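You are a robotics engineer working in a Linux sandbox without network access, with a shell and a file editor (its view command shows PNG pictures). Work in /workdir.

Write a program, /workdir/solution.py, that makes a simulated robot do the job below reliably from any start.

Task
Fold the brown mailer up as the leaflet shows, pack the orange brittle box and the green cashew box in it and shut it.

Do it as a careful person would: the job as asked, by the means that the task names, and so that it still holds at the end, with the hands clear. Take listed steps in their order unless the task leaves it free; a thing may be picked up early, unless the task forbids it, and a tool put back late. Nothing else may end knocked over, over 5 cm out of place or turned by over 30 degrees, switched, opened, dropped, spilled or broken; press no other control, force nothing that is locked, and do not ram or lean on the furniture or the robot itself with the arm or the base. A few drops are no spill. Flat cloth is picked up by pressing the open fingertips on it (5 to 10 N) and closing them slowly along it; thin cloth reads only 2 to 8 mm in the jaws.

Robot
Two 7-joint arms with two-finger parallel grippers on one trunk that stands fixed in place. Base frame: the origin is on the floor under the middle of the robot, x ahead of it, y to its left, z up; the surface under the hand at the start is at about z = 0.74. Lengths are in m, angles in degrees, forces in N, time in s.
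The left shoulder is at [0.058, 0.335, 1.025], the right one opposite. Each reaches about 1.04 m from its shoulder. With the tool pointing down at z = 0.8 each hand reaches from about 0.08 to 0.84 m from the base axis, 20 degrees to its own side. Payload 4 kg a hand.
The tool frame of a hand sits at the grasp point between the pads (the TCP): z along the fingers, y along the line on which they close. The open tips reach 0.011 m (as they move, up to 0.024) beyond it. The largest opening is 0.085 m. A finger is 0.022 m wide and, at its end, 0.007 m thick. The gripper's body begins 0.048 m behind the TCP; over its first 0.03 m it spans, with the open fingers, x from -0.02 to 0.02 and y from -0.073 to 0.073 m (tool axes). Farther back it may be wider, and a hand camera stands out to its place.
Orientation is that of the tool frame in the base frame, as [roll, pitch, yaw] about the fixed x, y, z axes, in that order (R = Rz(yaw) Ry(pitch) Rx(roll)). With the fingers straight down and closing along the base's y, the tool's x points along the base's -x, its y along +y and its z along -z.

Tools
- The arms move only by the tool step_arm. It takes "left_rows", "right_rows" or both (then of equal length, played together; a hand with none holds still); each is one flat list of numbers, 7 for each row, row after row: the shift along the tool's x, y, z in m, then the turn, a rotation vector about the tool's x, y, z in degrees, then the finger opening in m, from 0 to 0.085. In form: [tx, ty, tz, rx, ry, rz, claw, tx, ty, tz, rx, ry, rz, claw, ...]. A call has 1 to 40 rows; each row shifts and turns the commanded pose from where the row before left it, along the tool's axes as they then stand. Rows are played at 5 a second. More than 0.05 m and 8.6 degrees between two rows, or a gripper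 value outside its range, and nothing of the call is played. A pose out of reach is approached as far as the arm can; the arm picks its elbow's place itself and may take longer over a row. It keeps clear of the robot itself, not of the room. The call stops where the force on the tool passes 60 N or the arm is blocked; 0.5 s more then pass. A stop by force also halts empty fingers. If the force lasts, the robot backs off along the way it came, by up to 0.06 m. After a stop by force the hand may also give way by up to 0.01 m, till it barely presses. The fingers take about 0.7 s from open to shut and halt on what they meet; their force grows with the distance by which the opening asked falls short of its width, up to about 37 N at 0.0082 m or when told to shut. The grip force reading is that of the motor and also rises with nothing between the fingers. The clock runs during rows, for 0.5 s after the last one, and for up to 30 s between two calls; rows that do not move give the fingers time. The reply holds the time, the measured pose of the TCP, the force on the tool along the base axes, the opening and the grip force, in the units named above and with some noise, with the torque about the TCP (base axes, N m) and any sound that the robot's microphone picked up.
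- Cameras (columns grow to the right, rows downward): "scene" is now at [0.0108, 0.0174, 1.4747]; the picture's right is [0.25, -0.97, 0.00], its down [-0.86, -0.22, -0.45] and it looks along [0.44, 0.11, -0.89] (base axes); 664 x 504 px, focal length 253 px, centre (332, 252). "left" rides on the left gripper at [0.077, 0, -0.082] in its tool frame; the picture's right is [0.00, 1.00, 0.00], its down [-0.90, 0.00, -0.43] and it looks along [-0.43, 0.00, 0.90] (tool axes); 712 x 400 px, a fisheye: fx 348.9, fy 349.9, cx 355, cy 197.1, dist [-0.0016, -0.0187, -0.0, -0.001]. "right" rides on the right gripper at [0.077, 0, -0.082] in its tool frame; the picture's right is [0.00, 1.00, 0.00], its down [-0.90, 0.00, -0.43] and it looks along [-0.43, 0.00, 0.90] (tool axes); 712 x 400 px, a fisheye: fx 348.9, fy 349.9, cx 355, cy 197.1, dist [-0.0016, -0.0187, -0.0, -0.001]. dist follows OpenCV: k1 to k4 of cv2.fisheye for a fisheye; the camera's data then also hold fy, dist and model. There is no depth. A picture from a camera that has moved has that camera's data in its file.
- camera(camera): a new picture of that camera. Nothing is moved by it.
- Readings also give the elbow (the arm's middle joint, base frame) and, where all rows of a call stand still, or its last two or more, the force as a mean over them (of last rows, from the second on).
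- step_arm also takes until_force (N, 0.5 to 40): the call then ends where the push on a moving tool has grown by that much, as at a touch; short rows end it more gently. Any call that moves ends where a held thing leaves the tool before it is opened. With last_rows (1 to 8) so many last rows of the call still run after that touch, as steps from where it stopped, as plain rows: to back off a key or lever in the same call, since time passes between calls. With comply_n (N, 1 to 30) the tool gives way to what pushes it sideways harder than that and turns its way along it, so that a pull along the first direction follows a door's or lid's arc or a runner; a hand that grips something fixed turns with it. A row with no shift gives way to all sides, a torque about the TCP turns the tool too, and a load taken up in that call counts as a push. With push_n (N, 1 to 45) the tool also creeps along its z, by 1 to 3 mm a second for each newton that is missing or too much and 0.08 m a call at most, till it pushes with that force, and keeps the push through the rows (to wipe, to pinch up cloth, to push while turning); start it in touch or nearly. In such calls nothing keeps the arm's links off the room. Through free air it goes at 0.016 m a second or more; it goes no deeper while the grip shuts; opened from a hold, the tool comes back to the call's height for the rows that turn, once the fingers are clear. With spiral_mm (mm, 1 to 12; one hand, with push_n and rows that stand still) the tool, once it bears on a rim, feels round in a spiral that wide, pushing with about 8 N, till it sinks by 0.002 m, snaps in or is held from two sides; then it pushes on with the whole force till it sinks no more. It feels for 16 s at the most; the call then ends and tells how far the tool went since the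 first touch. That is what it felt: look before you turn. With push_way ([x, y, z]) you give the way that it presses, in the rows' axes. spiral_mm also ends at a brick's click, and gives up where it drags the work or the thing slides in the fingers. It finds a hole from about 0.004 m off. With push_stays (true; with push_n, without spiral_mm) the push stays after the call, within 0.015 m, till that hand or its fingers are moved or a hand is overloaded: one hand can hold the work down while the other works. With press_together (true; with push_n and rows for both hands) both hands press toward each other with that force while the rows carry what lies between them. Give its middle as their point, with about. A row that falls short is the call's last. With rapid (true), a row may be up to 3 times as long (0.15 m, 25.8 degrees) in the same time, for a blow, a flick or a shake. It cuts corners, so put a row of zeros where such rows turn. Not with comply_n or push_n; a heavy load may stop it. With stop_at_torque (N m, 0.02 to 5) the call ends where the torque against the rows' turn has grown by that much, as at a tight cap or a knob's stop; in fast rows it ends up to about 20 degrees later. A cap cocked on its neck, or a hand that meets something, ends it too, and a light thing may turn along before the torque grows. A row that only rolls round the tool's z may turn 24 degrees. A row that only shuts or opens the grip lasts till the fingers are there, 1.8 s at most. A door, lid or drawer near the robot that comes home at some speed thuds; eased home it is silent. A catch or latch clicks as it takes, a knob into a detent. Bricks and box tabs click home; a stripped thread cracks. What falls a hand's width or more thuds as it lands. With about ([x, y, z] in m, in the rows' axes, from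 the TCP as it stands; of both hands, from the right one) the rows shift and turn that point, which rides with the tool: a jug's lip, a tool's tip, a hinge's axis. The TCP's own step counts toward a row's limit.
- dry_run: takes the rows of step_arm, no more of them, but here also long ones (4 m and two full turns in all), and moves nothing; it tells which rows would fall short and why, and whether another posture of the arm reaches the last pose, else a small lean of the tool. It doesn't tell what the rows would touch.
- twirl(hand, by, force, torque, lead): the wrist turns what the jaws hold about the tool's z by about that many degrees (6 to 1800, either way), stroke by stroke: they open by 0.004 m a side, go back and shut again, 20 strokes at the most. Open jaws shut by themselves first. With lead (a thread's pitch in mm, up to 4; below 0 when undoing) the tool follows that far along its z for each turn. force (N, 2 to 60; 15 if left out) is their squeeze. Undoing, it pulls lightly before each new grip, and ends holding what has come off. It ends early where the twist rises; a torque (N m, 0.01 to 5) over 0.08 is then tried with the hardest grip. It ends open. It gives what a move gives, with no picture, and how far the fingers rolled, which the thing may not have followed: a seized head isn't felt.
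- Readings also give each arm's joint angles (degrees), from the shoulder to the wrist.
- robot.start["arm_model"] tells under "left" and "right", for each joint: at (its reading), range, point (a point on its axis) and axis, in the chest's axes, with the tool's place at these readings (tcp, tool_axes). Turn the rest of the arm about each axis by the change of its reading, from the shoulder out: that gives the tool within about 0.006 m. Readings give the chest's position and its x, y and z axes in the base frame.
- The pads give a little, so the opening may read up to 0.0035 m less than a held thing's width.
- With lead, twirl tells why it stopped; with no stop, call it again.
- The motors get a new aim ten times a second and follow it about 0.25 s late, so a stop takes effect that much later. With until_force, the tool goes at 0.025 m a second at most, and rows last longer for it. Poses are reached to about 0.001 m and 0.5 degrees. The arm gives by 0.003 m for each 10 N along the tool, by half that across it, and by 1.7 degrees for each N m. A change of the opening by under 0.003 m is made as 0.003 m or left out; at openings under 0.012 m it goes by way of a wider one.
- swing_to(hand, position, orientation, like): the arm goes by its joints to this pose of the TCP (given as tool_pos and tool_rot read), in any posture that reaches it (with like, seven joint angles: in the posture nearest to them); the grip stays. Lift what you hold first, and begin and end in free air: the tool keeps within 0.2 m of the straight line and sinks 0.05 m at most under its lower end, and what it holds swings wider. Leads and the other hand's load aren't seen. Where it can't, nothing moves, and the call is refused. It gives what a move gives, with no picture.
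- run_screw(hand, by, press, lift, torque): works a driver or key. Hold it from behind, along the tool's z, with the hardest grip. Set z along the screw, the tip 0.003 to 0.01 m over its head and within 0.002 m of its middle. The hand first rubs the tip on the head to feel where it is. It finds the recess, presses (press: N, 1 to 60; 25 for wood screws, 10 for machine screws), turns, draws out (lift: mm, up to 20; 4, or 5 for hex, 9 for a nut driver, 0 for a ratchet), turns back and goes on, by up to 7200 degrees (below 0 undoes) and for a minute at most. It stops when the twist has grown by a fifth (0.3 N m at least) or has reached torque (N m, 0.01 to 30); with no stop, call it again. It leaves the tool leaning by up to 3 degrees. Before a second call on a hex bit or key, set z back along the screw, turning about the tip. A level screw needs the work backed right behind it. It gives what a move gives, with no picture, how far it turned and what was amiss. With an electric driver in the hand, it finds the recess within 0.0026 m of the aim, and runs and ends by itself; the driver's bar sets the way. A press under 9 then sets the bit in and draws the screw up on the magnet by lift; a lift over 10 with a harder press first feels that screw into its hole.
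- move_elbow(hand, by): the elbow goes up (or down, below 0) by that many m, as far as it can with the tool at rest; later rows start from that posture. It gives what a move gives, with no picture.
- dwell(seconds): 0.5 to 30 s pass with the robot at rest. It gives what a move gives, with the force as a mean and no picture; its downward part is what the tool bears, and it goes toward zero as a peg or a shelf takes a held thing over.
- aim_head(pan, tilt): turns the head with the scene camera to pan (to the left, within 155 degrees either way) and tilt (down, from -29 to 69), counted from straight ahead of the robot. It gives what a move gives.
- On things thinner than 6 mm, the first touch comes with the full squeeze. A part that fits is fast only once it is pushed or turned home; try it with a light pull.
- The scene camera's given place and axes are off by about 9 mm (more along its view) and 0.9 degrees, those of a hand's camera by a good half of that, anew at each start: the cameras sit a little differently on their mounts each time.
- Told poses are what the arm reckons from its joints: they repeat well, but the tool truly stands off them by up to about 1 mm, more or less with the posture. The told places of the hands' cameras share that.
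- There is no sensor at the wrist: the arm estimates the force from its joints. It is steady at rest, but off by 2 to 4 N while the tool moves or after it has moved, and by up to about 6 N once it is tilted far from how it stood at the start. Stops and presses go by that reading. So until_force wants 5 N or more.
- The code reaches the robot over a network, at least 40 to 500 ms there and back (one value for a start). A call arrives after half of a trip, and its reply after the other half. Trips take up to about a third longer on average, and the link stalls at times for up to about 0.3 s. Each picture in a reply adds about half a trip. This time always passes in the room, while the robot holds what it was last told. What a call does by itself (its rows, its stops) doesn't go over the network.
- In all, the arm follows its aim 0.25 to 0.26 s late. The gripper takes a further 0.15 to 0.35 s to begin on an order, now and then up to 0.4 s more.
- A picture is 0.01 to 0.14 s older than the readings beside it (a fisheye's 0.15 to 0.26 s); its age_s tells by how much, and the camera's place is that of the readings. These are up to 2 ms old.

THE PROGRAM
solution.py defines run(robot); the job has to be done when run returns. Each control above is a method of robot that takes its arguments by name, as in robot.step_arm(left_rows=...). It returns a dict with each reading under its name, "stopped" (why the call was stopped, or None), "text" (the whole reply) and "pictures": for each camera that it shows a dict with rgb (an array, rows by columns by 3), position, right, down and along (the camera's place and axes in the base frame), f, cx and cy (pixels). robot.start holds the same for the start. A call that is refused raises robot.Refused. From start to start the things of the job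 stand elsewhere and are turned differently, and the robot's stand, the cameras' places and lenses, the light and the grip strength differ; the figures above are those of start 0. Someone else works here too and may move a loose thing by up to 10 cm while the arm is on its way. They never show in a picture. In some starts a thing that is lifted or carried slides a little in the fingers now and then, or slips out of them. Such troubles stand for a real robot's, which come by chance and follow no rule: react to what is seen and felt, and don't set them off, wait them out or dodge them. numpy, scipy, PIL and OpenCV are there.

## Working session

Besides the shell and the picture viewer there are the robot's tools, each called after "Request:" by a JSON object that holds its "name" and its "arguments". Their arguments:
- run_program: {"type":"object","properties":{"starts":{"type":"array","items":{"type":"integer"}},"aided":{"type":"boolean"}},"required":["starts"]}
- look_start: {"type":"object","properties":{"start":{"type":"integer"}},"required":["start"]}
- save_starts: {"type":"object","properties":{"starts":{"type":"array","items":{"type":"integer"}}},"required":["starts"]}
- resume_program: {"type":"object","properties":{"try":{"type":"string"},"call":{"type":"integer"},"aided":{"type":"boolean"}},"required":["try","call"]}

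Start 0 reads:
time: 0.0
left_tool_pos: [0.4826, 0.2489, 1.0058]
left_tool_rot: [-179.9, 0.0, -180.0]
left_force: [0.0, 0.0, 0.0]
left_moment: [0.0, 0.0, 0.0]
left_width: 0.0851
left_grasp_force: 0.0
left_joint angles: [-26.0, 28.9, -56.8, 90.0, 24.8, 74.7, 145.8]
left_elbow: [0.2349, 0.4249, 1.396]
right_tool_pos: [0.4366, -0.1435, 1.0676]
right_tool_rot: [-180.0, 0.0, -180.0]
right_force: [0.0, 0.0, 0.0]
right_moment: [0.0, 0.0, 0.0]
right_width: 0.0851
right_grasp_force: 0.1
right_joint angles: [-2.5, 19.7, -40.8, 83.6, 12.8, 81.5, 141.4]
right_elbow: [0.198, -0.3431, 1.422]
chest position: [0.0001, 0.0001, 1.0248]
chest axes: [[1.0, 0.0004, 0.0], [-0.0004, 1.0, 0.0], [0.0, 0.0, 1.0]]
head pan, tilt: [14.6, 63.0]
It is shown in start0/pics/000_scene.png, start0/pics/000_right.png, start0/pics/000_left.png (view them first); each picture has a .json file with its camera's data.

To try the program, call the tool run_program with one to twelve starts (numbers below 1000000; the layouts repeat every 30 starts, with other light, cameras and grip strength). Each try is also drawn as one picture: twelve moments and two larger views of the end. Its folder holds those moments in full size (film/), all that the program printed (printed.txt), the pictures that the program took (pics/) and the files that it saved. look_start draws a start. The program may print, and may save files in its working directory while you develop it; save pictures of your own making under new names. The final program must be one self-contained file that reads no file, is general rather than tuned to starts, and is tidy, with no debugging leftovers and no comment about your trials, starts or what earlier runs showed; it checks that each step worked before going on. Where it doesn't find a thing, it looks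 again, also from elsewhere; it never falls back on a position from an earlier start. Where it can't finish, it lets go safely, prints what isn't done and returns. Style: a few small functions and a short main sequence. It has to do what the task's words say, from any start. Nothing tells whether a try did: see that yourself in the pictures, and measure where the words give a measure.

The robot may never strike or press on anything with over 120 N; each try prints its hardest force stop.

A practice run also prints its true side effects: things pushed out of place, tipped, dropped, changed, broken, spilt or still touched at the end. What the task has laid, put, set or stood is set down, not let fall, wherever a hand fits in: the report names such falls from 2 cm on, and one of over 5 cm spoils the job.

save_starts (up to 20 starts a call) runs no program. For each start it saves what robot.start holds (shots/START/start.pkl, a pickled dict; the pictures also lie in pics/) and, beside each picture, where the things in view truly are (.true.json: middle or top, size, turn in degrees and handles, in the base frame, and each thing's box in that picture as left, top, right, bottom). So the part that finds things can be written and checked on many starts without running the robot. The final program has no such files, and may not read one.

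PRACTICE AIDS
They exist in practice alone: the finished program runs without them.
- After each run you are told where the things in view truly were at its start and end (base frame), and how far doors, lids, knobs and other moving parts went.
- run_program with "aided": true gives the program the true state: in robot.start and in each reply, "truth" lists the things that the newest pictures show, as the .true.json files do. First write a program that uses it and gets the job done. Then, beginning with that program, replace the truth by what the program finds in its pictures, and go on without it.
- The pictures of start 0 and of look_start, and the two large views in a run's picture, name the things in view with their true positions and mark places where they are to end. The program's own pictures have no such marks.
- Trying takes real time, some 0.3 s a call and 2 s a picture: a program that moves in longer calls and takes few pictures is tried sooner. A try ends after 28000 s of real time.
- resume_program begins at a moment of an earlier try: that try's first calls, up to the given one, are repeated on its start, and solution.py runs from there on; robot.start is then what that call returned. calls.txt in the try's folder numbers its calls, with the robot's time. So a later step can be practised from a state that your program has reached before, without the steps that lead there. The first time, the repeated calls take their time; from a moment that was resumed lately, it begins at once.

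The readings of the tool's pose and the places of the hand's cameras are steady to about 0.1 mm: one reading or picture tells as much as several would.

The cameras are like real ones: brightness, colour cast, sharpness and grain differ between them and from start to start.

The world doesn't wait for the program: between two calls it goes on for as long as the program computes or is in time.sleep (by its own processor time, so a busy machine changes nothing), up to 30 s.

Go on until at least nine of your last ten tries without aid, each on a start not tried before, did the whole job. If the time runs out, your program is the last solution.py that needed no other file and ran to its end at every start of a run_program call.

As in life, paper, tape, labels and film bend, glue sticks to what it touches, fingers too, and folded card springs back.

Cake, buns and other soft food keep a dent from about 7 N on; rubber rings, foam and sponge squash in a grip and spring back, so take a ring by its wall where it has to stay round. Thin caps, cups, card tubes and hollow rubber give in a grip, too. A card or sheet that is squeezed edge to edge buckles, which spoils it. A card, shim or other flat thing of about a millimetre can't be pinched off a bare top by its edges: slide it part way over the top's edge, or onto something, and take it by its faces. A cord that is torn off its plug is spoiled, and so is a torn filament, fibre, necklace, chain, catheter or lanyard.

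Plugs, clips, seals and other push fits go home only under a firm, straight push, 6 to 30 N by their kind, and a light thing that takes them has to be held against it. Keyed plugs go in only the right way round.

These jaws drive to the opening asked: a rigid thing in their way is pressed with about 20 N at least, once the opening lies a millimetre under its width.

```bash
cd /workdir; ls -laR . | head -50; cat start0/pics/*.json | head -150; nproc; free -g; python3 -V
```

```text
.:
total 16
drwxr-xr-x  4 agent agent 4096 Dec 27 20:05 .
drwxr-xr-x 22 root  root  4096 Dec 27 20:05 ..
drwxr-xr-x  2 agent agent 4096 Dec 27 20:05 pics
drwxr-xr-x  3 agent agent 4096 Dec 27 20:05 start0

./pics:
total 8
drwxr-xr-x 2 agent agent 4096 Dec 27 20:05 .
drwxr-xr-x 4 agent agent 4096 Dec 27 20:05 ..

./start0:
total 12
drwxr-xr-x 3 agent agent 4096 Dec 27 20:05 .
drwxr-xr-x 4 agent agent 4096 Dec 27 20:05 ..
drwxr-xr-x 2 agent agent 4096 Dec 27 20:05 pics

./start0/pics:
total 1308
drwxr-xr-x 2 agent agent   4096 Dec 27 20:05 .
drwxr-xr-x 3 agent agent   4096 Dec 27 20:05 ..
-rw-r--r-- 1 agent agent    272 Jan  1  1970 000_left.json
-rw-r--r-- 1 agent agent 398181 Jan  1  1970 000_left.png
-rw-r--r-- 1 agent agent    270 Jan  1  1970 000_right.json
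-rw-r--r-- 1 agent agent 394579 Jan  1  1970 000_right.png
-rw-r--r-- 1 agent agent    196 Jan  1  1970 000_scene.json
-rw-r--r-- 1 agent agent 516592 Jan  1  1970 000_scene.png
{"position": [0.4064, 0.2494, 1.0885], "right": [0.0006, 1.0, -0.0005], "down": [0.9026, -0.0004, 0.4304], "along": [0.4304, -0.0008, -0.9026], "f": 348.9, "cx": 355.0, "cy": 197.1, "fy": 349.9, "dist": [-0.0016, -0.0187, -0.0, -0.001], "model": "fisheye", "age_s": 0.229}{"position": [0.3594, -0.1433, 1.1498], "right": [0.0009, 1.0, 0.0015], "down": [0.9028, -0.0015, 0.4302], "along": [0.4302, 0.001, -0.9028], "f": 348.9, "cx": 355.0, "cy": 197.1, "fy": 349.9, "dist": [-0.0016, -0.0187, -0.0, -0.001], "model": "fisheye", "age_s": 0.251}{"position": [0.0108, 0.0174, 1.4747], "right": [0.2525, -0.9676, 0.0], "down": [-0.8618, -0.2249, -0.4547], "along": [0.44, 0.1148, -0.8907], "f": 252.7, "cx": 332.0, "cy": 252.0, "age_s": 0.036}2
               total        used        free      shared  buff/cache   available
Mem:               3           0           3           0           0           3
Swap:              0           0           0
Python 3.13.15
```

View /workdir/start0/pics/000_scene.png

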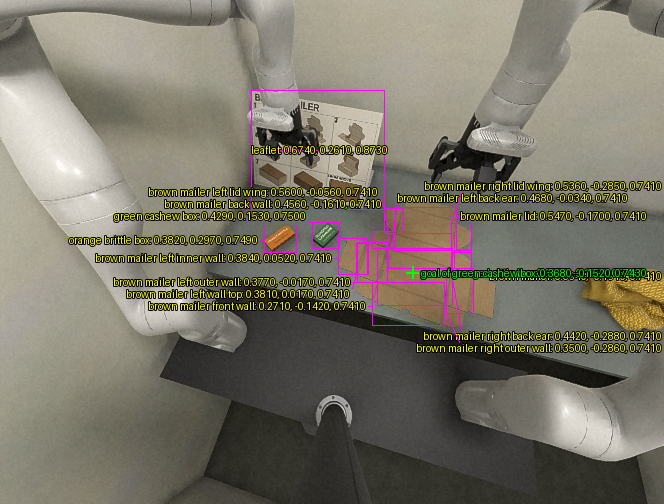

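View /workdir/start0/pics/000_right.png

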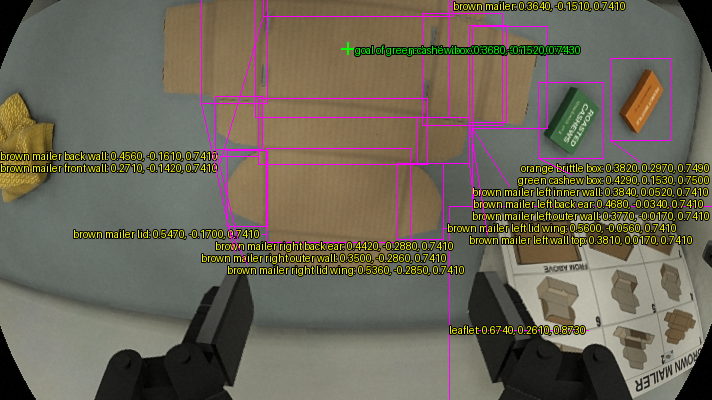

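View /workdir/start0/pics/000_left.png

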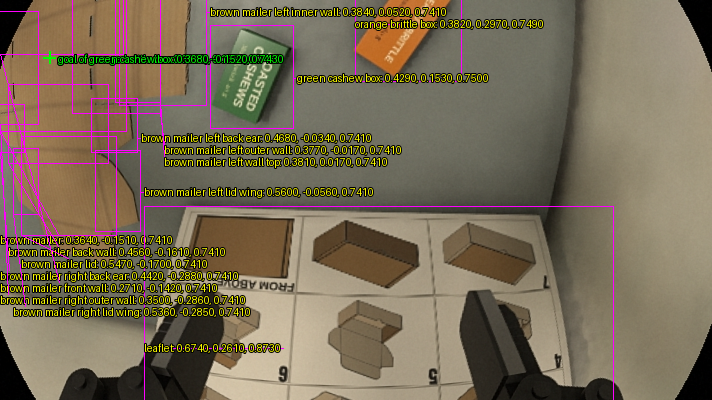

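Request:
{"name": "save_starts", "arguments": {"starts": [0,1,2,3,4,5,6,7,8,9,10,11,12,13,14,15,16,17,18,19]}}

```text
shots/0: start.pkl, pics/000_scene.true.json, pics/000_right.true.json, pics/000_left.true.json
shots/1: start.pkl, pics/000_scene.true.json, pics/000_right.true.json, pics/000_left.true.json
shots/2: start.pkl, pics/000_scene.true.json, pics/000_right.true.json, pics/000_left.true.json
shots/3: start.pkl, pics/000_scene.true.json, pics/000_right.true.json, pics/000_left.true.json
shots/4: start.pkl, pics/000_scene.true.json, pics/000_right.true.json, pics/000_left.true.json
shots/5: start.pkl, pics/000_scene.true.json, pics/000_right.true.json, pics/000_left.true.json
shots/6: start.pkl, pics/000_scene.true.json, pics/000_right.true.json, pics/000_left.true.json
shots/7: start.pkl, pics/000_scene.true.json, pics/000_right.true.json, pics/000_left.true.json
shots/8: start.pkl, pics/000_scene.true.json, pics/000_right.true.json, pics/000_left.true.json
shots/9: start.pkl, pics/000_scene.true.json, pics/000_right.true.json, pics/000_left.true.json
shots/10: start.pkl, pics/000_scene.true.json, pics/000_right.true.json, pics/000_left.true.json
shots/11: start.pkl, pics/000_scene.true.json, pics/000_right.true.json, pics/000_left.true.json
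shots/12: start.pkl, pics/000_scene.true.json, pics/000_right.true.json, pics/000_left.true.json
shots/13: start.pkl, pics/000_scene.true.json, pics/000_right.true.json, pics/000_left.true.json
shots/14: start.pkl, pics/000_scene.true.json, pics/000_right.true.json, pics/000_left.true.json
shots/15: start.pkl, pics/000_scene.true.json, pics/000_right.true.json, pics/000_left.true.json
shots/16: start.pkl, pics/000_scene.true.json, pics/000_right.true.json, pics/000_left.true.json
shots/17: start.pkl, pics/000_scene.true.json, pics/000_right.true.json, pics/000_left.true.json
shots/18: start.pkl, pics/000_scene.true.json, pics/000_right.true.json, pics/000_left.true.json
shots/19: start.pkl, pics/000_scene.true.json, pics/000_right.true.json, pics/000_left.true.json
```

```bash
cd /workdir; ls -R shots | head -40; cat shots/0/pics/*scene*.true.json; python3 -c "
import pickle
d=pickle.load(open('shots/0/start.pkl','rb'))
for k,v in d.items():
    if k!='pictures': print(k, v)
"; pip list 2>/dev/null
```

```text
shots:
0
1
10
11
12
13
14
15
16
17
18
19
2
3
4
5
6
7
8
9

shots/0:
pics
start.pkl

shots/0/pics:
000_left.json
000_left.png
000_left.true.json
000_right.json
000_right.png
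000_right.true.json
000_scene.json
000_scene.png
000_scene.true.json

shots/1:
pics
start.pkl
{"time_s": 0.0, "things": [{"name": "brown mailer", "centre": [0.364, -0.151, 0.741], "size": [0.206, 0.123, 0.003], "yaw": -96.0, "tilt": 0, "foot_top_z": [0.74, 0.743], "box": [377, 248, 452, 305]}, {"name": "orange brittle box", "centre": [0.382, 0.297, 0.749], "size": [0.095, 0.045, 0.018], "yaw": -34.0, "tilt": 0, "foot_top_z": [0.74, 0.758], "box": [264, 225, 296, 252]}, {"name": "brown mailer inside", "top": [0.368, -0.152, 0.743], "size": [0.162, 0.096], "yaw": -96.0}, {"name": "green cashew box", "centre": [0.429, 0.153, 0.75], "size": [0.08, 0.05, 0.02], "yaw": -27.0, "tilt": 0, "foot_top_z": [0.74, 0.76], "box": [312, 222, 339, 248]}, {"name": "leaflet", "centre": [0.674, 0.261, 0.873], "size": [0.42, 0.193, 0.265], "yaw": -92.0, "tilt": 0, "foot_top_z": [0.74, 1.005], "box": [251, 90, 384, 209]}, {"name": "brown mailer back wall", "centre": [0.456, -0.161, 0.741], "moves": "turns", "axis": [-0.1, -0.99, 0.0], "pivot": [0.425, -0.158, 0.741], "now": -0.0, "shut_open": [90.0, 0.0], "box": [388, 233, 454, 268]}, {"name": "brown mailer left inner wall", "centre": [0.384, 0.052, 0.741], "handles": [[0.387, 0.075, 0.741]], "moves": "turns", "axis": [0.99, -0.1, 0.0], "pivot": [0.381, 0.021, 0.741], "now": 0.0, "shut_open": [90.0, 0.0], "box": [338, 238, 367, 274]}, {"name": "brown mailer lid", "centre": [0.547, -0.17, 0.741], "moves": "turns", "axis": [-0.1, -0.99, 0.0], "pivot": [0.488, -0.164, 0.741], "now": -0.0, "shut_open": [90.0, 0.0], "box": [395, 207, 456, 250]}, {"name": "brown mailer left back ear", "centre": [0.468, -0.034, 0.741], "handles": [[0.466, -0.012, 0.741]], "moves": "turns", "axis": [0.99, -0.1, 0.0], "pivot": [0.467, -0.062, 0.741], "now": 0.0, "shut_open":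 [90.0, 0.0], "box": [372, 231, 393, 248]}, {"name": "brown mailer left outer wall", "centre": [0.377, -0.017, 0.741], "moves": "turns", "axis": [0.99, -0.1, 0.0], "pivot": [0.374, -0.049, 0.741], "now": 0.0, "shut_open": [90.0, 0.0], "box": [357, 242, 387, 282]}, {"name": "brown mailer right back ear", "centre": [0.442, -0.288, 0.741], "handles": [[0.436, -0.309, 0.741]], "moves": "turns", "axis": [-0.99, 0.1, 0.0], "pivot": [0.447, -0.26, 0.741], "now": 0.0, "shut_open": [90.0, 0.0], "box": [451, 252, 471, 273]}, {"name": "brown mailer left lid wing", "centre": [0.56, -0.056, 0.741], "handles": [[0.575, -0.034, 0.741]], "moves": "turns", "axis": [0.99, -0.1, 0.0], "pivot": [0.555, -0.079, 0.741], "now": 0.0, "shut_open": [90.0, 0.0], "box": [384, 208, 403, 233]}, {"name": "brown mailer left wall top", "centre": [0.381, 0.017, 0.741], "moves": "turns", "axis": [0.99, -0.1, 0.0], "pivot": [0.381, 0.014, 0.741], "now": 0.0, "shut_open": [90.0, 0.0], "box": [356, 243, 368, 274]}, {"name": "brown mailer front wall", "centre": [0.271, -0.142, 0.741], "moves": "turns", "axis": [0.1, 0.99, 0.0], "pivot": [0.302, -0.145, 0.741], "now": 0.0, "shut_open": [90.0, 0.0], "box": [372, 282, 444, 325]}, {"name": "brown mailer right outer wall", "centre": [0.35, -0.286, 0.741], "moves": "turns", "axis": [-0.99, 0.1, 0.0], "pivot": [0.353, -0.254, 0.741], "now": 0.0, "shut_open": [90.0, 0.0], "box": [446, 268, 473, 313]}, {"name": "brown mailer right lid wing", "centre": [0.536, -0.285, 0.741], "handles": [[0.547, -0.309, 0.741]], "moves": "turns", "axis": [-0.99, 0.1, 0.0], "pivot": [0.536, -0.262, 0.741], "now": 0.0, "shut_open": [90.0, 0.0], "box": [451, 223, 471, 250]}]}stopped None
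text time: 0.0
left_tool_pos: [0.4826, 0.2489, 1.0058]
left_tool_rot: [-179.9, 0.0, -180.0]
left_force: [0.0, 0.0, 0.0]
left_moment: [0.0, 0.0, 0.0]
left_width: 0.0851
left_grasp_force: 0.0
left_joint angles: [-26.0, 28.9, -56.8, 90.0, 24.8, 74.7, 145.8]
left_elbow: [0.2349, 0.4249, 1.396]
right_tool_pos: [0.4366, -0.1435, 1.0676]
right_tool_rot: [-180.0, 0.0, -180.0]
right_force: [0.0, 0.0, 0.0]
right_moment: [0.0, 0.0, 0.0]
right_width: 0.0851
right_grasp_force: 0.1
right_joint angles: [-2.5, 19.7, -40.8, 83.6, 12.8, 81.5, 141.4]
right_elbow: [0.198, -0.3431, 1.422]
chest position: [0.0001, 0.0001, 1.0248]
chest axes: [[1.0, 0.0004, 0.0], [-0.0004, 1.0, 0.0], [0.0, 0.0, 1.0]]
head pan, tilt: [14.6, 63.0]
time 0.0
left_tool_pos [0.4826, 0.2489, 1.0058]
left_tool_rot [-179.9, 0.0, -180.0]
left_force [0.0, 0.0, 0.0]
left_moment [0.0, 0.0, 0.0]
left_width 0.0851
left_grasp_force 0.0
left_joint angles [-26.0, 28.9, -56.8, 90.0, 24.8, 74.7, 145.8]
left_elbow [0.2349, 0.4249, 1.396]
right_tool_pos [0.4366, -0.1435, 1.0676]
right_tool_rot [-180.0, 0.0, -180.0]
right_force [0.0, 0.0, 0.0]
right_moment [0.0, 0.0, 0.0]
right_width 0.0851
right_grasp_force 0.1
right_joint angles [-2.5, 19.7, -40.8, 83.6, 12.8, 81.5, 141.4]
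right_elbow [0.198, -0.3431, 1.422]
chest position [0.0001, 0.0001, 1.0248]
chest axes [[1.0, 0.0004, 0.0], [-0.0004, 1.0, 0.0], [0.0, 0.0, 1.0]]
head pan, tilt [14.6, 63.0]
arm_model {'left': {'at': [-26.05, 28.91, -56.83, 89.98, 24.75, 74.66, 145.85], 'range': [[-175.0, 175.0], [-126.0, 126.0], [-175.0, 175.0], [2.0, 145.0], [-175.0, 175.0], [-117.0, 117.0], [-175.0, 175.0]], 'point': [[0.06, 0.33, -0.1284], [0.0576, 0.3348, 0.0], [0.1462, 0.3852, 0.1842], [0.2349, 0.4247, 0.3709], [0.3986, 0.3066, 0.3184], [0.483, 0.2491, 0.2904], [0.4829, 0.2488, 0.1229]], 'axis': [[0.0, 0.0, -1.0], [-0.4391, 0.8984, 0.0], [0.4344, 0.2123, 0.8753], [0.418, 0.8133, -0.4047], [0.798, -0.5417, -0.2643], [0.5614, 0.8275, -0.001], [-0.0004, -0.0009, -1.0]], 'slides': [False, False, False, False, False, False, False], 'tcp': [0.4828, 0.2487, -0.0191], 'tool_axes': [[-1.0, 0.0, 0.0004], [0.0, 1.0, -0.0009], [-0.0004, -0.0009, -1.0]]}, 'right': {'at': [-2.47, 19.7, -40.79, 83.56, 12.81, 81.48, 141.45], 'range': [[-175.0, 175.0], [-126.0, 126.0], [-175.0, 175.0], [2.0, 145.0], [-175.0, 175.0], [-117.0, 117.0], [-175.0, 175.0]], 'point': [[0.06, -0.33, -0.1284], [0.0598, -0.3354, 0.0], [0.1304, -0.3448, 0.1981], [0.1975, -0.3429, 0.3975], [0.355, -0.2094, 0.3681], [0.4368, -0.144, 0.3524], [0.4366, -0.1437, 0.185]], 'axis': [[0.0, 0.0, 1.0], [0.043, 0.9991, 0.0], [-0.3368, 0.0145, -0.9415], [-0.5819, 0.7829, 0.2202], [-0.7734, -0.6164, 0.148], [-0.6232, 0.7821, 0.001], [0.0005, -0.0008, 1.0]], 'slides': [False, False, False, False, False, False, False], 'tcp': [0.4365, -0.1436, 0.0429], 'tool_axes': [[-1.0, 0.0001, 0.0005], [0.0001, 1.0, 0.0008], [-0.0005, 0.0008, -1.0]]}}
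```

Request:
{"name": "save_starts", "arguments": {"starts": [20,21,22,23,24,25,26,27,28,29]}}

```text
shots/20: start.pkl, pics/000_scene.true.json, pics/000_right.true.json, pics/000_left.true.json
shots/21: start.pkl, pics/000_scene.true.json, pics/000_right.true.json, pics/000_left.true.json
shots/22: start.pkl, pics/000_scene.true.json, pics/000_right.true.json, pics/000_left.true.json
shots/23: start.pkl, pics/000_scene.true.json, pics/000_right.true.json, pics/000_left.true.json
shots/24: start.pkl, pics/000_scene.true.json, pics/000_right.true.json, pics/000_left.true.json
shots/25: start.pkl, pics/000_scene.true.json, pics/000_right.true.json, pics/000_left.true.json
shots/26: start.pkl, pics/000_scene.true.json, pics/000_right.true.json, pics/000_left.true.json
shots/27: start.pkl, pics/000_scene.true.json, pics/000_right.true.json, pics/000_left.true.json
shots/28: start.pkl, pics/000_scene.true.json, pics/000_right.true.json, pics/000_left.true.json
shots/29: start.pkl, pics/000_scene.true.json, pics/000_right.true.json, pics/000_left.true.json
```

```bash
cd /workdir; cat > tab.py <<'E'
import json,glob,pickle
for s in range(30):
    T={}
    for c in ['scene','left','right']:
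        for t in json.load(open(f'shots/{s}/pics/000_{c}.true.json'))['things']:
            T[t['name']]=t
    d=pickle.load(open(f'shots/{s}/start.pkl','rb'))
    out=f'{s:2d} '
    for n,t in T.items():
        if 'moves' in t: continue
        if 'inside' in n: out+=f" in {t['size']}"; continue
        out+=f"| {n[:9]} {t.get('centre')} {t.get('size')} {t.get('yaw')} "
    print(out)
    if s==0: print(list(T))
E
python3 tab.py
python3 -c "
import cv2,numpy as np
ims=[cv2.imread(f'shots/{s}/pics/000_scene.png') for s in range(12)]
m=np.vstack([np.hstack(ims[i*3:i*3+3]) for i in range(4)])
cv2.imwrite('m.png',m)
"
```

```text
 0 | brown mai [0.364, -0.151, 0.741] [0.206, 0.123, 0.003] -96.0 | orange br [0.382, 0.297, 0.749] [0.095, 0.045, 0.018] -34.0  in [0.162, 0.096]| green cas [0.429, 0.153, 0.75] [0.08, 0.05, 0.02] -27.0 | leaflet [0.674, 0.261, 0.873] [0.42, 0.193, 0.265] -92.0 
['brown mailer', 'orange brittle box', 'brown mailer inside', 'green cashew box', 'leaflet', 'brown mailer back wall', 'brown mailer left inner wall', 'brown mailer lid', 'brown mailer left back ear', 'brown mailer left outer wall', 'brown mailer right back ear', 'brown mailer left lid wing', 'brown mailer left wall top', 'brown mailer front wall', 'brown mailer right outer wall', 'brown mailer right lid wing']
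 1 | brown mai [0.354, -0.075, 0.741] [0.206, 0.123, 0.003] -89.0 | orange br [0.498, 0.169, 0.749] [0.095, 0.045, 0.018] -169.0  in [0.162, 0.096]| green cas [0.456, 0.252, 0.75] [0.08, 0.05, 0.02] -166.0 | leaflet [0.684, 0.27, 0.873] [0.42, 0.193, 0.265] -90.0 
 2 | brown mai [0.482, -0.13, 0.741] [0.206, 0.123, 0.003] -85.0 | orange br [0.53, 0.176, 0.749] [0.095, 0.045, 0.018] -7.0  in [0.162, 0.096]| green cas [0.421, 0.306, 0.75] [0.08, 0.05, 0.02] -1.0 | leaflet [0.728, 0.278, 0.873] [0.42, 0.193, 0.265] -92.0 
 3 | brown mai [0.408, -0.102, 0.741] [0.206, 0.123, 0.003] -94.0 | orange br [0.435, 0.285, 0.749] [0.095, 0.045, 0.018] 44.0  in [0.162, 0.096]| green cas [0.529, 0.123, 0.75] [0.08, 0.05, 0.02] 69.0 | leaflet [0.684, 0.27, 0.873] [0.42, 0.193, 0.265] -90.0 
 4 | brown mai [0.482, -0.141, 0.741] [0.206, 0.123, 0.003] -68.0 | orange br [0.41, 0.308, 0.749] [0.095, 0.045, 0.018] 34.0  in [0.162, 0.096]| green cas [0.457, 0.19, 0.75] [0.08, 0.05, 0.02] 161.0 | leaflet [0.72, 0.357, 0.873] [0.42, 0.193, 0.265] -92.0 
 5 | brown mai [0.332, -0.128, 0.741] [0.206, 0.123, 0.003] -102.0 | orange br [0.33, 0.2, 0.749] [0.095, 0.045, 0.018] 47.0  in [0.162, 0.096]| green cas [0.487, 0.209, 0.75] [0.08, 0.05, 0.02] -6.0 | leaflet [0.684, 0.27, 0.873] [0.42, 0.193, 0.265] -90.0 
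 6 | brown mai [0.503, -0.119, 0.741] [0.206, 0.123, 0.003] 114.0 | orange br [0.326, 0.246, 0.749] [0.095, 0.045, 0.018] 53.0  in [0.162, 0.096]| green cas [0.496, 0.222, 0.75] [0.08, 0.05, 0.02] 85.0 | leaflet [0.684, 0.27, 0.873] [0.42, 0.193, 0.265] -90.0 
 7 | brown mai [0.353, -0.098, 0.741] [0.206, 0.123, 0.003] -113.0 | orange br [0.509, 0.12, 0.749] [0.095, 0.045, 0.018] -47.0  in [0.162, 0.096]| green cas [0.44, 0.295, 0.75] [0.08, 0.05, 0.02] 10.0 | leaflet [0.684, 0.27, 0.873] [0.42, 0.193, 0.265] -90.0 
 8 | brown mai [0.422, -0.005, 0.741] [0.206, 0.123, 0.003] -102.0 | orange br [0.392, 0.426, 0.749] [0.095, 0.045, 0.018] 37.0  in [0.162, 0.096]| green cas [0.452, 0.295, 0.75] [0.08, 0.05, 0.02] 138.0 | leaflet [0.707, 0.358, 0.873] [0.42, 0.193, 0.265] -87.0 
 9 | brown mai [0.471, -0.209, 0.741] [0.206, 0.123, 0.003] -63.0 | orange br [0.427, 0.177, 0.749] [0.095, 0.045, 0.018] -43.0  in [0.162, 0.096]| green cas [0.458, 0.299, 0.75] [0.08, 0.05, 0.02] -138.0 
10 | brown mai [0.36, -0.123, 0.741] [0.206, 0.123, 0.003] -82.0 | orange br [0.321, 0.172, 0.749] [0.095, 0.045, 0.018] -175.0  in [0.162, 0.096]| green cas [0.379, 0.268, 0.75] [0.08, 0.05, 0.02] 132.0 | leaflet [0.628, 0.253, 0.873] [0.42, 0.193, 0.265] -100.0 
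11 | brown mai [0.46, -0.067, 0.741] [0.206, 0.123, 0.003] -138.0 | orange br [0.415, 0.197, 0.749] [0.095, 0.045, 0.018] 135.0  in [0.162, 0.096]| green cas [0.533, 0.265, 0.75] [0.08, 0.05, 0.02] -49.0 
12 | brown mai [0.34, -0.104, 0.741] [0.206, 0.123, 0.003] -119.0 | orange br [0.345, 0.212, 0.749] [0.095, 0.045, 0.018] -31.0  in [0.162, 0.096]| green cas [0.479, 0.23, 0.75] [0.08, 0.05, 0.02] 43.0 | leaflet [0.65, 0.26, 0.873] [0.42, 0.193, 0.265] -91.0 
13 | brown mai [0.442, -0.097, 0.741] [0.206, 0.123, 0.003] -108.0 | orange br [0.347, 0.228, 0.749] [0.095, 0.045, 0.018] -19.0  in [0.162, 0.096]| green cas [0.466, 0.253, 0.75] [0.08, 0.05, 0.02] 66.0 | leaflet [0.662, 0.272, 0.873] [0.42, 0.193, 0.265] -91.0 
14 | brown mai [0.467, -0.082, 0.741] [0.206, 0.123, 0.003] -123.0 | orange br [0.425, 0.18, 0.749] [0.095, 0.045, 0.018] 4.0  in [0.162, 0.096]| green cas [0.474, 0.286, 0.75] [0.08, 0.05, 0.02] 61.0 | leaflet [0.778, 0.245, 0.873] [0.42, 0.193, 0.265] -91.0 
15 | brown mai [0.459, -0.171, 0.741] [0.206, 0.123, 0.003] -81.0 | orange br [0.357, 0.13, 0.749] [0.095, 0.045, 0.018] -4.0  in [0.162, 0.096]| green cas [0.447, 0.323, 0.75] [0.08, 0.05, 0.02] 160.0 | leaflet [0.656, 0.264, 0.873] [0.42, 0.193, 0.265] -85.0 
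16 | brown mai [0.345, -0.081, 0.741] [0.206, 0.123, 0.003] -84.0 | orange br [0.346, 0.354, 0.749] [0.095, 0.045, 0.018] -118.0  in [0.162, 0.096]| green cas [0.313, 0.213, 0.75] [0.08, 0.05, 0.02] 9.0 | leaflet [0.664, 0.299, 0.873] [0.42, 0.193, 0.265] -92.0 
17 | brown mai [0.338, -0.07, 0.741] [0.206, 0.123, 0.003] -98.0 | orange br [0.314, 0.244, 0.749] [0.095, 0.045, 0.018] 150.0  in [0.162, 0.096]| green cas [0.496, 0.147, 0.75] [0.08, 0.05, 0.02] -83.0 | leaflet [0.676, 0.316, 0.873] [0.42, 0.193, 0.265] -90.0 
18 | brown mai [0.337, -0.061, 0.741] [0.206, 0.123, 0.003] -110.0 | orange br [0.301, 0.185, 0.749] [0.095, 0.045, 0.018] -73.0  in [0.162, 0.096]| green cas [0.416, 0.272, 0.75] [0.08, 0.05, 0.02] 121.0 | leaflet [0.645, 0.276, 0.873] [0.42, 0.193, 0.265] -93.0 
19 | brown mai [0.379, -0.045, 0.741] [0.206, 0.123, 0.003] -113.0 | orange br [0.348, 0.278, 0.749] [0.095, 0.045, 0.018] 73.0  in [0.162, 0.096]| green cas [0.467, 0.283, 0.75] [0.08, 0.05, 0.02] 159.0 | leaflet [0.664, 0.306, 0.873] [0.42, 0.193, 0.265] -90.0 
20 | brown mai [0.446, -0.065, 0.741] [0.206, 0.123, 0.003] -95.0 | orange br [0.608, 0.258, 0.749] [0.095, 0.045, 0.018] 172.0  in [0.162, 0.096]| green cas [0.468, 0.327, 0.75] [0.08, 0.05, 0.02] -175.0 
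21 | brown mai [0.391, -0.115, 0.741] [0.206, 0.123, 0.003] -84.0 | orange br [0.285, 0.25, 0.749] [0.095, 0.045, 0.018] 22.0  in [0.162, 0.096]| green cas [0.415, 0.282, 0.75] [0.08, 0.05, 0.02] -168.0 | leaflet [0.63, 0.301, 0.873] [0.42, 0.193, 0.265] -98.0 
22 | brown mai [0.516, -0.159, 0.741] [0.206, 0.123, 0.003] 18.0 | orange br [0.336, 0.266, 0.749] [0.095, 0.045, 0.018] 96.0  in [0.162, 0.096]| green cas [0.57, 0.163, 0.75] [0.08, 0.05, 0.02] -101.0 | leaflet [0.734, 0.27, 0.873] [0.42, 0.193, 0.265] -90.0 
23 | brown mai [0.422, -0.135, 0.741] [0.206, 0.123, 0.003] 162.0 | orange br [0.416, 0.128, 0.749] [0.095, 0.045, 0.018] -28.0  in [0.162, 0.096]| green cas [0.499, 0.299, 0.75] [0.08, 0.05, 0.02] -126.0 | leaflet [0.684, 0.27, 0.873] [0.42, 0.193, 0.265] -90.0 
24 | brown mai [0.528, -0.094, 0.741] [0.206, 0.123, 0.003] -112.0 | orange br [0.496, 0.387, 0.749] [0.095, 0.045, 0.018] -10.0  in [0.162, 0.096]| green cas [0.6, 0.251, 0.75] [0.08, 0.05, 0.02] 49.0 | leaflet [0.784, 0.32, 0.873] [0.42, 0.193, 0.265] -90.0 
25 | brown mai [0.461, -0.058, 0.741] [0.206, 0.123, 0.003] -84.0 | orange br [0.376, 0.356, 0.749] [0.095, 0.045, 0.018] 136.0  in [0.162, 0.096]| green cas [0.51, 0.39, 0.75] [0.08, 0.05, 0.02] -79.0 | leaflet [0.702, 0.359, 0.873] [0.42, 0.193, 0.265] -92.0 
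26 | brown mai [0.496, -0.098, 0.741] [0.206, 0.123, 0.003] -97.0 | orange br [0.403, 0.232, 0.749] [0.095, 0.045, 0.018] -147.0  in [0.162, 0.096]| green cas [0.328, 0.078, 0.75] [0.08, 0.05, 0.02] 74.0 | leaflet [0.726, 0.272, 0.873] [0.42, 0.193, 0.265] -90.0 
27 | brown mai [0.396, -0.061, 0.741] [0.206, 0.123, 0.003] -109.0 | orange br [0.301, 0.207, 0.749] [0.095, 0.045, 0.018] -33.0  in [0.162, 0.096]| green cas [0.513, 0.31, 0.75] [0.08, 0.05, 0.02] -116.0 | leaflet [0.674, 0.28, 0.873] [0.42, 0.193, 0.265] -91.0 
28 | brown mai [0.34, -0.126, 0.741] [0.206, 0.123, 0.003] -106.0 | orange br [0.352, 0.246, 0.749] [0.095, 0.045, 0.018] -84.0  in [0.162, 0.096]| green cas [0.453, 0.195, 0.75] [0.08, 0.05, 0.02] 153.0 | leaflet [0.679, 0.276, 0.873] [0.42, 0.193, 0.265] -91.0 
29 | brown mai [0.441, -0.084, 0.741] [0.206, 0.123, 0.003] -120.0 | orange br [0.44, 0.199, 0.749] [0.095, 0.045, 0.018] -168.0  in [0.162, 0.096]| green cas [0.561, 0.258, 0.75] [0.08, 0.05, 0.02] 78.0 | leaflet [0.784, 0.27, 0.873] [0.42, 0.193, 0.265] -90.0 
```

View /workdir/m.png

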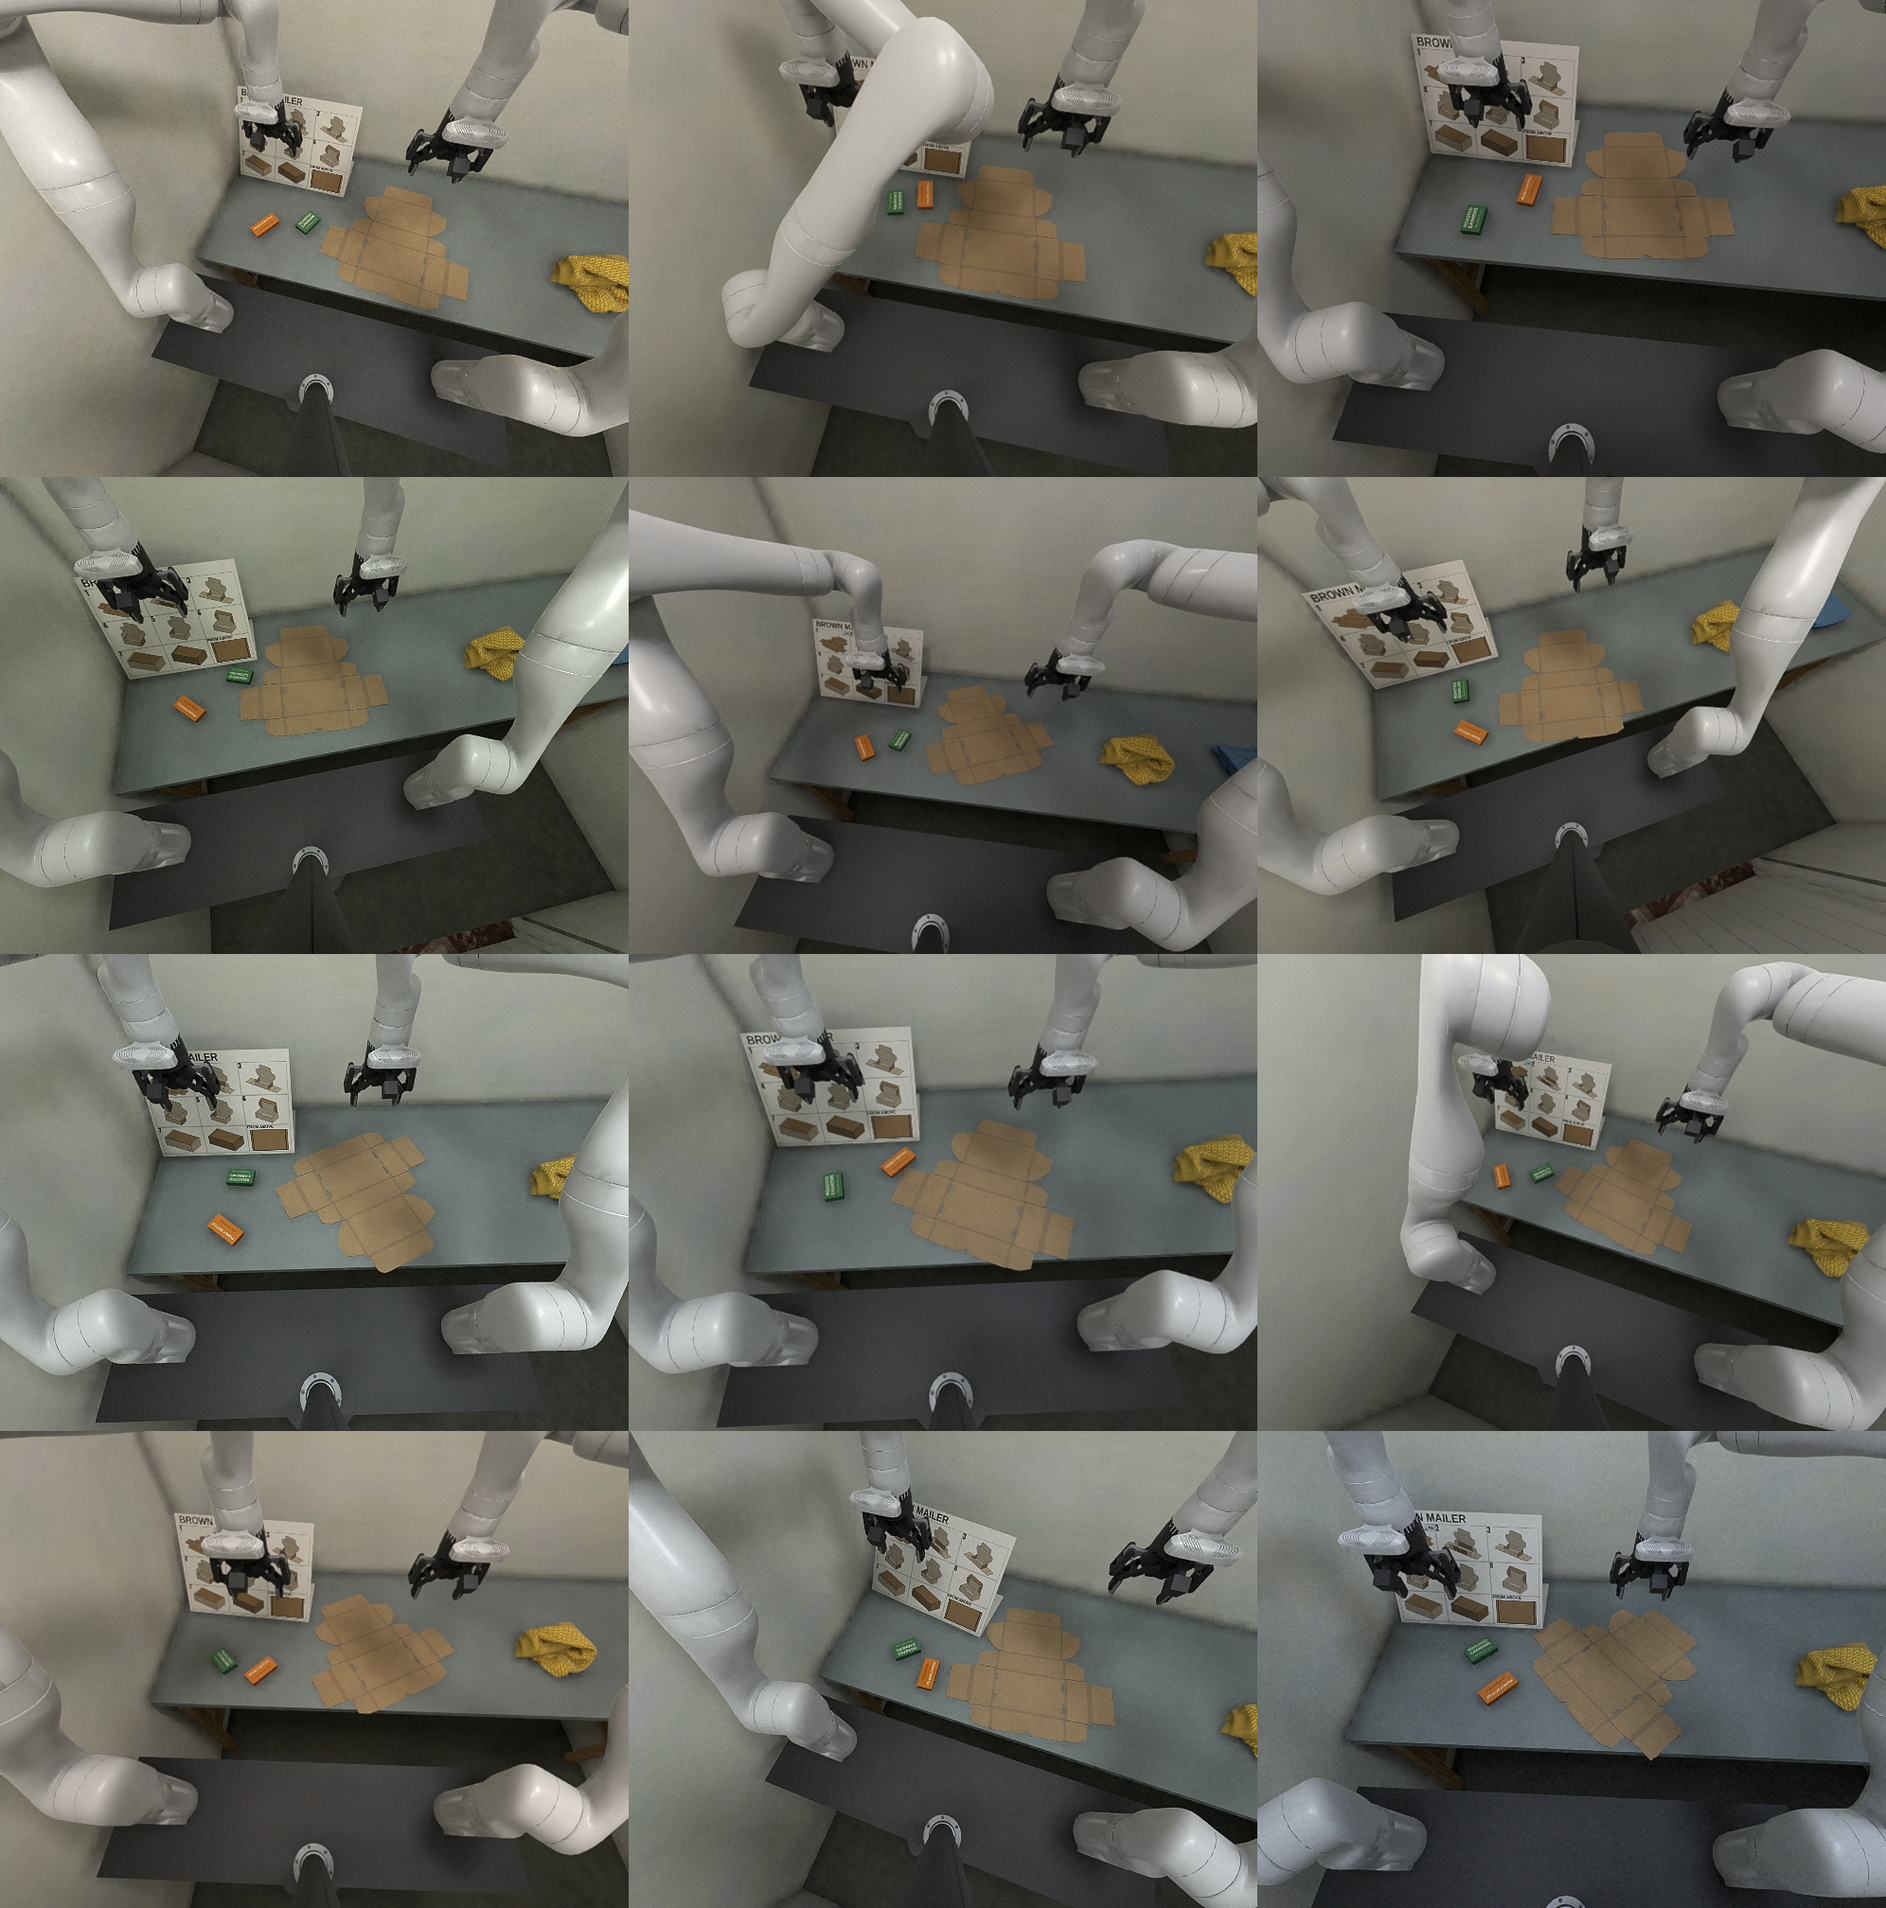

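```bash
cd /workdir
cat > solution.py <<'E'
import numpy as np
from scipy.spatial.transform import Rotation as Rot

def pose(r,h):
    return np.array(r[h+'_tool_pos']), Rot.from_euler('xyz', r[h+'_tool_rot'], degrees=True).as_matrix()

def rows_to(p0,R0,p1,R1,w):
    rv=Rot.from_matrix(R0.T@R1).as_rotvec()
    n=int(max(1,np.ceil(np.linalg.norm(p1-p0)/0.04),np.ceil(np.degrees(np.linalg.norm(rv))/8)))
    rows=[];R=R0
    for i in range(n):
        rows+=list(R.T@(p1-p0)/n)+list(np.degrees(rv/n))+[w]
        R=R@Rot.from_rotvec(rv/n).as_matrix()
    return [float(x) for x in rows]

def run(robot):
    r=robot.start
    D=np.diag([-1.,1,-1])
    def go(h,p,R,w=0.085):
        nonlocal r
        p0,R0=pose(r,h)
        r=robot.step_arm(**{h+'_rows':rows_to(p0,R0,np.array(p),R,w)})
        print(r['text']); print(list(r['pictures']), [k for k in r])
    Ry=lambda a: Rot.from_euler('y',a,degrees=True).as_matrix()
    go('left',[0.47,0.26,0.93],Ry(-35)@D)
    go('left',[0.53,0.33,0.97],Ry(-35)@D)
    go('left',[0.53,0.2,0.97],Ry(-35)@D)
    go('left',[0.52,0.2,0.88],Ry(-35)@D)
    go('left',[0.52,0.33,0.88],Ry(-35)@D)
    go('right',[0.50,-0.16,1.0],Ry(25)@D)
    go('right',[0.42,-0.05,0.85],Ry(25)@D)
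    go('right',[0.42,-0.28,0.85],Ry(25)@D)
    go('right',[0.62,-0.17,0.85],Ry(25)@D)
    go('right',[0.33,-0.15,0.85],Ry(25)@D)
    print(robot.camera(camera='right')['text'])
    import json
    json.dump(r.get('truth'),open('truth.json','w'))
E
```

```text
(no output)
```

Request:
{"name": "run_program", "arguments": {"starts": [0], "aided": true}}

```text
start 0: the program ran to its end; ended at 20 s after 11 calls; force stops 0; side effects: none; picture: runs/003_start0/film.png
truly, at the start (base frame, m): brown mailer middle [0.364, -0.151, 0.741], turned -96.0 degrees; orange brittle box middle [0.382, 0.297, 0.749], turned -34.0 degrees; brown mailer inside top [0.368, -0.152, 0.743], turned -96.0 degrees; green cashew box middle [0.429, 0.153, 0.75], turned -27.0 degrees; leaflet middle [0.674, 0.261, 0.873], turned -92.0 degrees; brown mailer back wall middle [0.456, -0.161, 0.741], turned to -0.0 degrees (shut 90.0, open 0.0); brown mailer left inner wall middle [0.384, 0.052, 0.741], turned to 0.0 degrees (shut 90.0, open 0.0); brown mailer lid middle [0.547, -0.17, 0.741], turned to -0.0 degrees (shut 90.0, open 0.0); brown mailer left back ear middle [0.468, -0.034, 0.741], turned to 0.0 degrees (shut 90.0, open 0.0); brown mailer left outer wall middle [0.377, -0.017, 0.741], turned to 0.0 degrees (shut 90.0, open 0.0); brown mailer right back ear middle [0.442, -0.288, 0.741], turned to 0.0 degrees (shut 90.0, open 0.0); brown mailer left lid wing middle [0.56, -0.056, 0.741], turned to 0.0 degrees (shut 90.0, open 0.0); brown mailer left wall top middle [0.381, 0.017, 0.741], turned to 0.0 degrees (shut 90.0, open 0.0); brown mailer front wall middle [0.271, -0.142, 0.741], turned to 0.0 degrees (shut 90.0, open 0.0); brown mailer right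 outer wall middle [0.35, -0.286, 0.741], turned to 0.0 degrees (shut 90.0, open 0.0); brown mailer right lid wing middle [0.536, -0.285, 0.741], turned to 0.0 degrees (shut 90.0, open 0.0)
truly, at the end (base frame, m): brown mailer middle [0.364, -0.151, 0.741], turned -96.0 degrees; orange brittle box middle [0.382, 0.297, 0.749], turned -34.0 degrees; brown mailer inside top [0.368, -0.152, 0.743], turned -96.0 degrees; green cashew box middle [0.429, 0.153, 0.75], turned -27.0 degrees; brown mailer front wall middle [0.271, -0.142, 0.741], turned to 0.0 degrees (shut 90.0, open 0.0); leaflet middle [0.674, 0.261, 0.873], turned -92.0 degrees; brown mailer back wall middle [0.456, -0.161, 0.741], turned to -0.0 degrees (shut 90.0, open 0.0); brown mailer right outer wall middle [0.35, -0.286, 0.741], turned to 0.0 degrees (shut 90.0, open 0.0); brown mailer right front ear middle [0.259, -0.269, 0.741], turned to -0.0 degrees (shut 90.0, open 0.0); brown mailer left outer wall middle [0.377, -0.017, 0.741], turned to 0.0 degrees (shut 90.0, open 0.0); brown mailer left front ear middle [0.285, -0.015, 0.741], turned to -0.0 degrees (shut 90.0, open 0.0); brown mailer right wall top middle [0.346, -0.32, 0.741], turned to 0.0 degrees (shut 90.0, open 0.0); brown mailer left wall top middle [0.381, 0.017, 0.741], turned to 0.0 degrees (shut 90.0, open 0.0); brown mailer right back ear middle [0.442, -0.288, 0.741], turned to 0.0 degrees (shut 90.0, open 0.0); brown mailer left back ear middle [0.468, -0.034, 0.741], turned to 0.0 degrees (shut 90.0, open 0.0); brown mailer right inner wall middle [0.343, -0.355, 0.741], turned to 0.0 degrees (shut 90.0, open 0.0)
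truly, parts that move: brown mailer back wall turns from 90 (shut) to 0 (open) degrees: -0 at the start, -0 to -0 on the way, -0 at the end; brown mailer left inner wall turns from 90 (shut) to 0 (open) degrees: 0 at the start, 0 to 0 on the way, 0 at the end; brown mailer lid turns from 90 (shut) to 0 (open) degrees: -0 at the start, -0 to -0 on the way, -0 at the end; brown mailer left back ear turns from 90 (shut) to 0 (open) degrees: 0 at the start, 0 to 0 on the way, 0 at the end; brown mailer left outer wall turns from 90 (shut) to 0 (open) degrees: 0 at the start, 0 to 0 on the way, 0 at the end; brown mailer right back ear turns from 90 (shut) to 0 (open) degrees: 0 at the start, 0 to 0 on the way, 0 at the end; brown mailer left lid wing turns from 90 (shut) to 0 (open) degrees: 0 at the start, 0 to 0 on the way, 0 at the end; brown mailer left wall top turns from 90 (shut) to 0 (open) degrees: 0 at the start, 0 to 0 on the way, 0 at the end
les: [-30.0, 28.9, -46.1, 132.7, 114.2, 26.0, 66.0]
left_elbow: [0.229, 0.4359, 1.395]
right_tool_pos: [0.6203, -0.1716, 0.8499]
right_tool_rot: [-179.9, -25.1, 179.7]
right_force: [0.4, 0.1, 2.1]
right_moment: [0.03, 0.11, 0.13]
right_width: 0.0851
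right_grasp_force: 0.0
right_joint angles: [7.5, 73.0, -30.9, 24.7, 20.7, 109.2, 158.6]
right_elbow: [0.459, -0.284, 1.1509]
right joints allow a turn about the tool's z of: [350.0, -20.0]
the left upper arm leant on something, up to 11 N
chest position: [0.0001, -0.0003, 1.0248]
chest axes: [[1.0, 0.0, 0.0], [0.0, 1.0, 0.0004], [0.0, -0.0004, 1.0]]
head pan, tilt: [14.6, 63.0]
stops so far: 2
[] ['stopped', 'text', 'time', 'left_tool_pos', 'left_tool_rot', 'left_force', 'left_moment', 'left_width', 'left_grasp_force', 'left_joint angles', 'left_elbow', 'right_tool_pos', 'right_tool_rot', 'right_force', 'right_moment', 'right_width', 'right_grasp_force', 'right_joint angles', 'right_elbow', "right joints allow a turn about the tool's z of", 'the left upper arm leant on something, up to 11 N', 'chest position', 'chest axes', 'head pan, tilt', 'stops so far', 'truth', 'pictures']
time: 19.9
left_tool_pos: [0.5201, 0.3041, 0.8797]
left_tool_rot: [179.7, 34.9, 179.5]
left_force: [0.3, 3.3, 1.4]
left_moment: [-0.56, 0.27, -0.48]
left_width: 0.0851
left_grasp_force: 0.0
left_joint angles: [-30.0, 29.0, -46.1, 132.7, 114.2, 26.0, 66.0]
left_elbow: [0.229, 0.4359, 1.395]
right_tool_pos: [0.3301, -0.1491, 0.8492]
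right_tool_rot: [-179.8, -25.1, 179.7]
right_force: [-0.1, -0.8, 1.2]
right_moment: [0.04, 0.15, 0.14]
right_width: 0.0851
right_grasp_force: 0.0
right_joint angles: [-1.2, 41.5, -38.9, 104.5, 11.9, 63.5, 137.6]
right_elbow: [0.336, -0.3421, 1.343]
right joints allow a turn about the tool's z of: [360.0, -100.0]
the left upper arm leant on something, up to 15 N
chest position: [0.0, -0.0003, 1.0248]
chest axes: [[1.0, 0.0, 0.0001], [0.0, 1.0, 0.0004], [-0.0001, -0.0004, 1.0]]
head pan, tilt: [14.6, 63.0]
stops so far: 2
[] ['stopped', 'text', 'time', 'left_tool_pos', 'left_tool_rot', 'left_force', 'left_moment', 'left_width', 'left_grasp_force', 'left_joint angles', 'left_elbow', 'right_tool_pos', 'right_tool_rot', 'right_force', 'right_moment', 'right_width', 'right_grasp_force', 'right_joint angles', 'right_elbow', "right joints allow a turn about the tool's z of", 'the left upper arm leant on something, up to 15 N', 'chest position', 'chest axes', 'head pan, tilt', 'stops so far', 'truth', 'pictures']
taken
```

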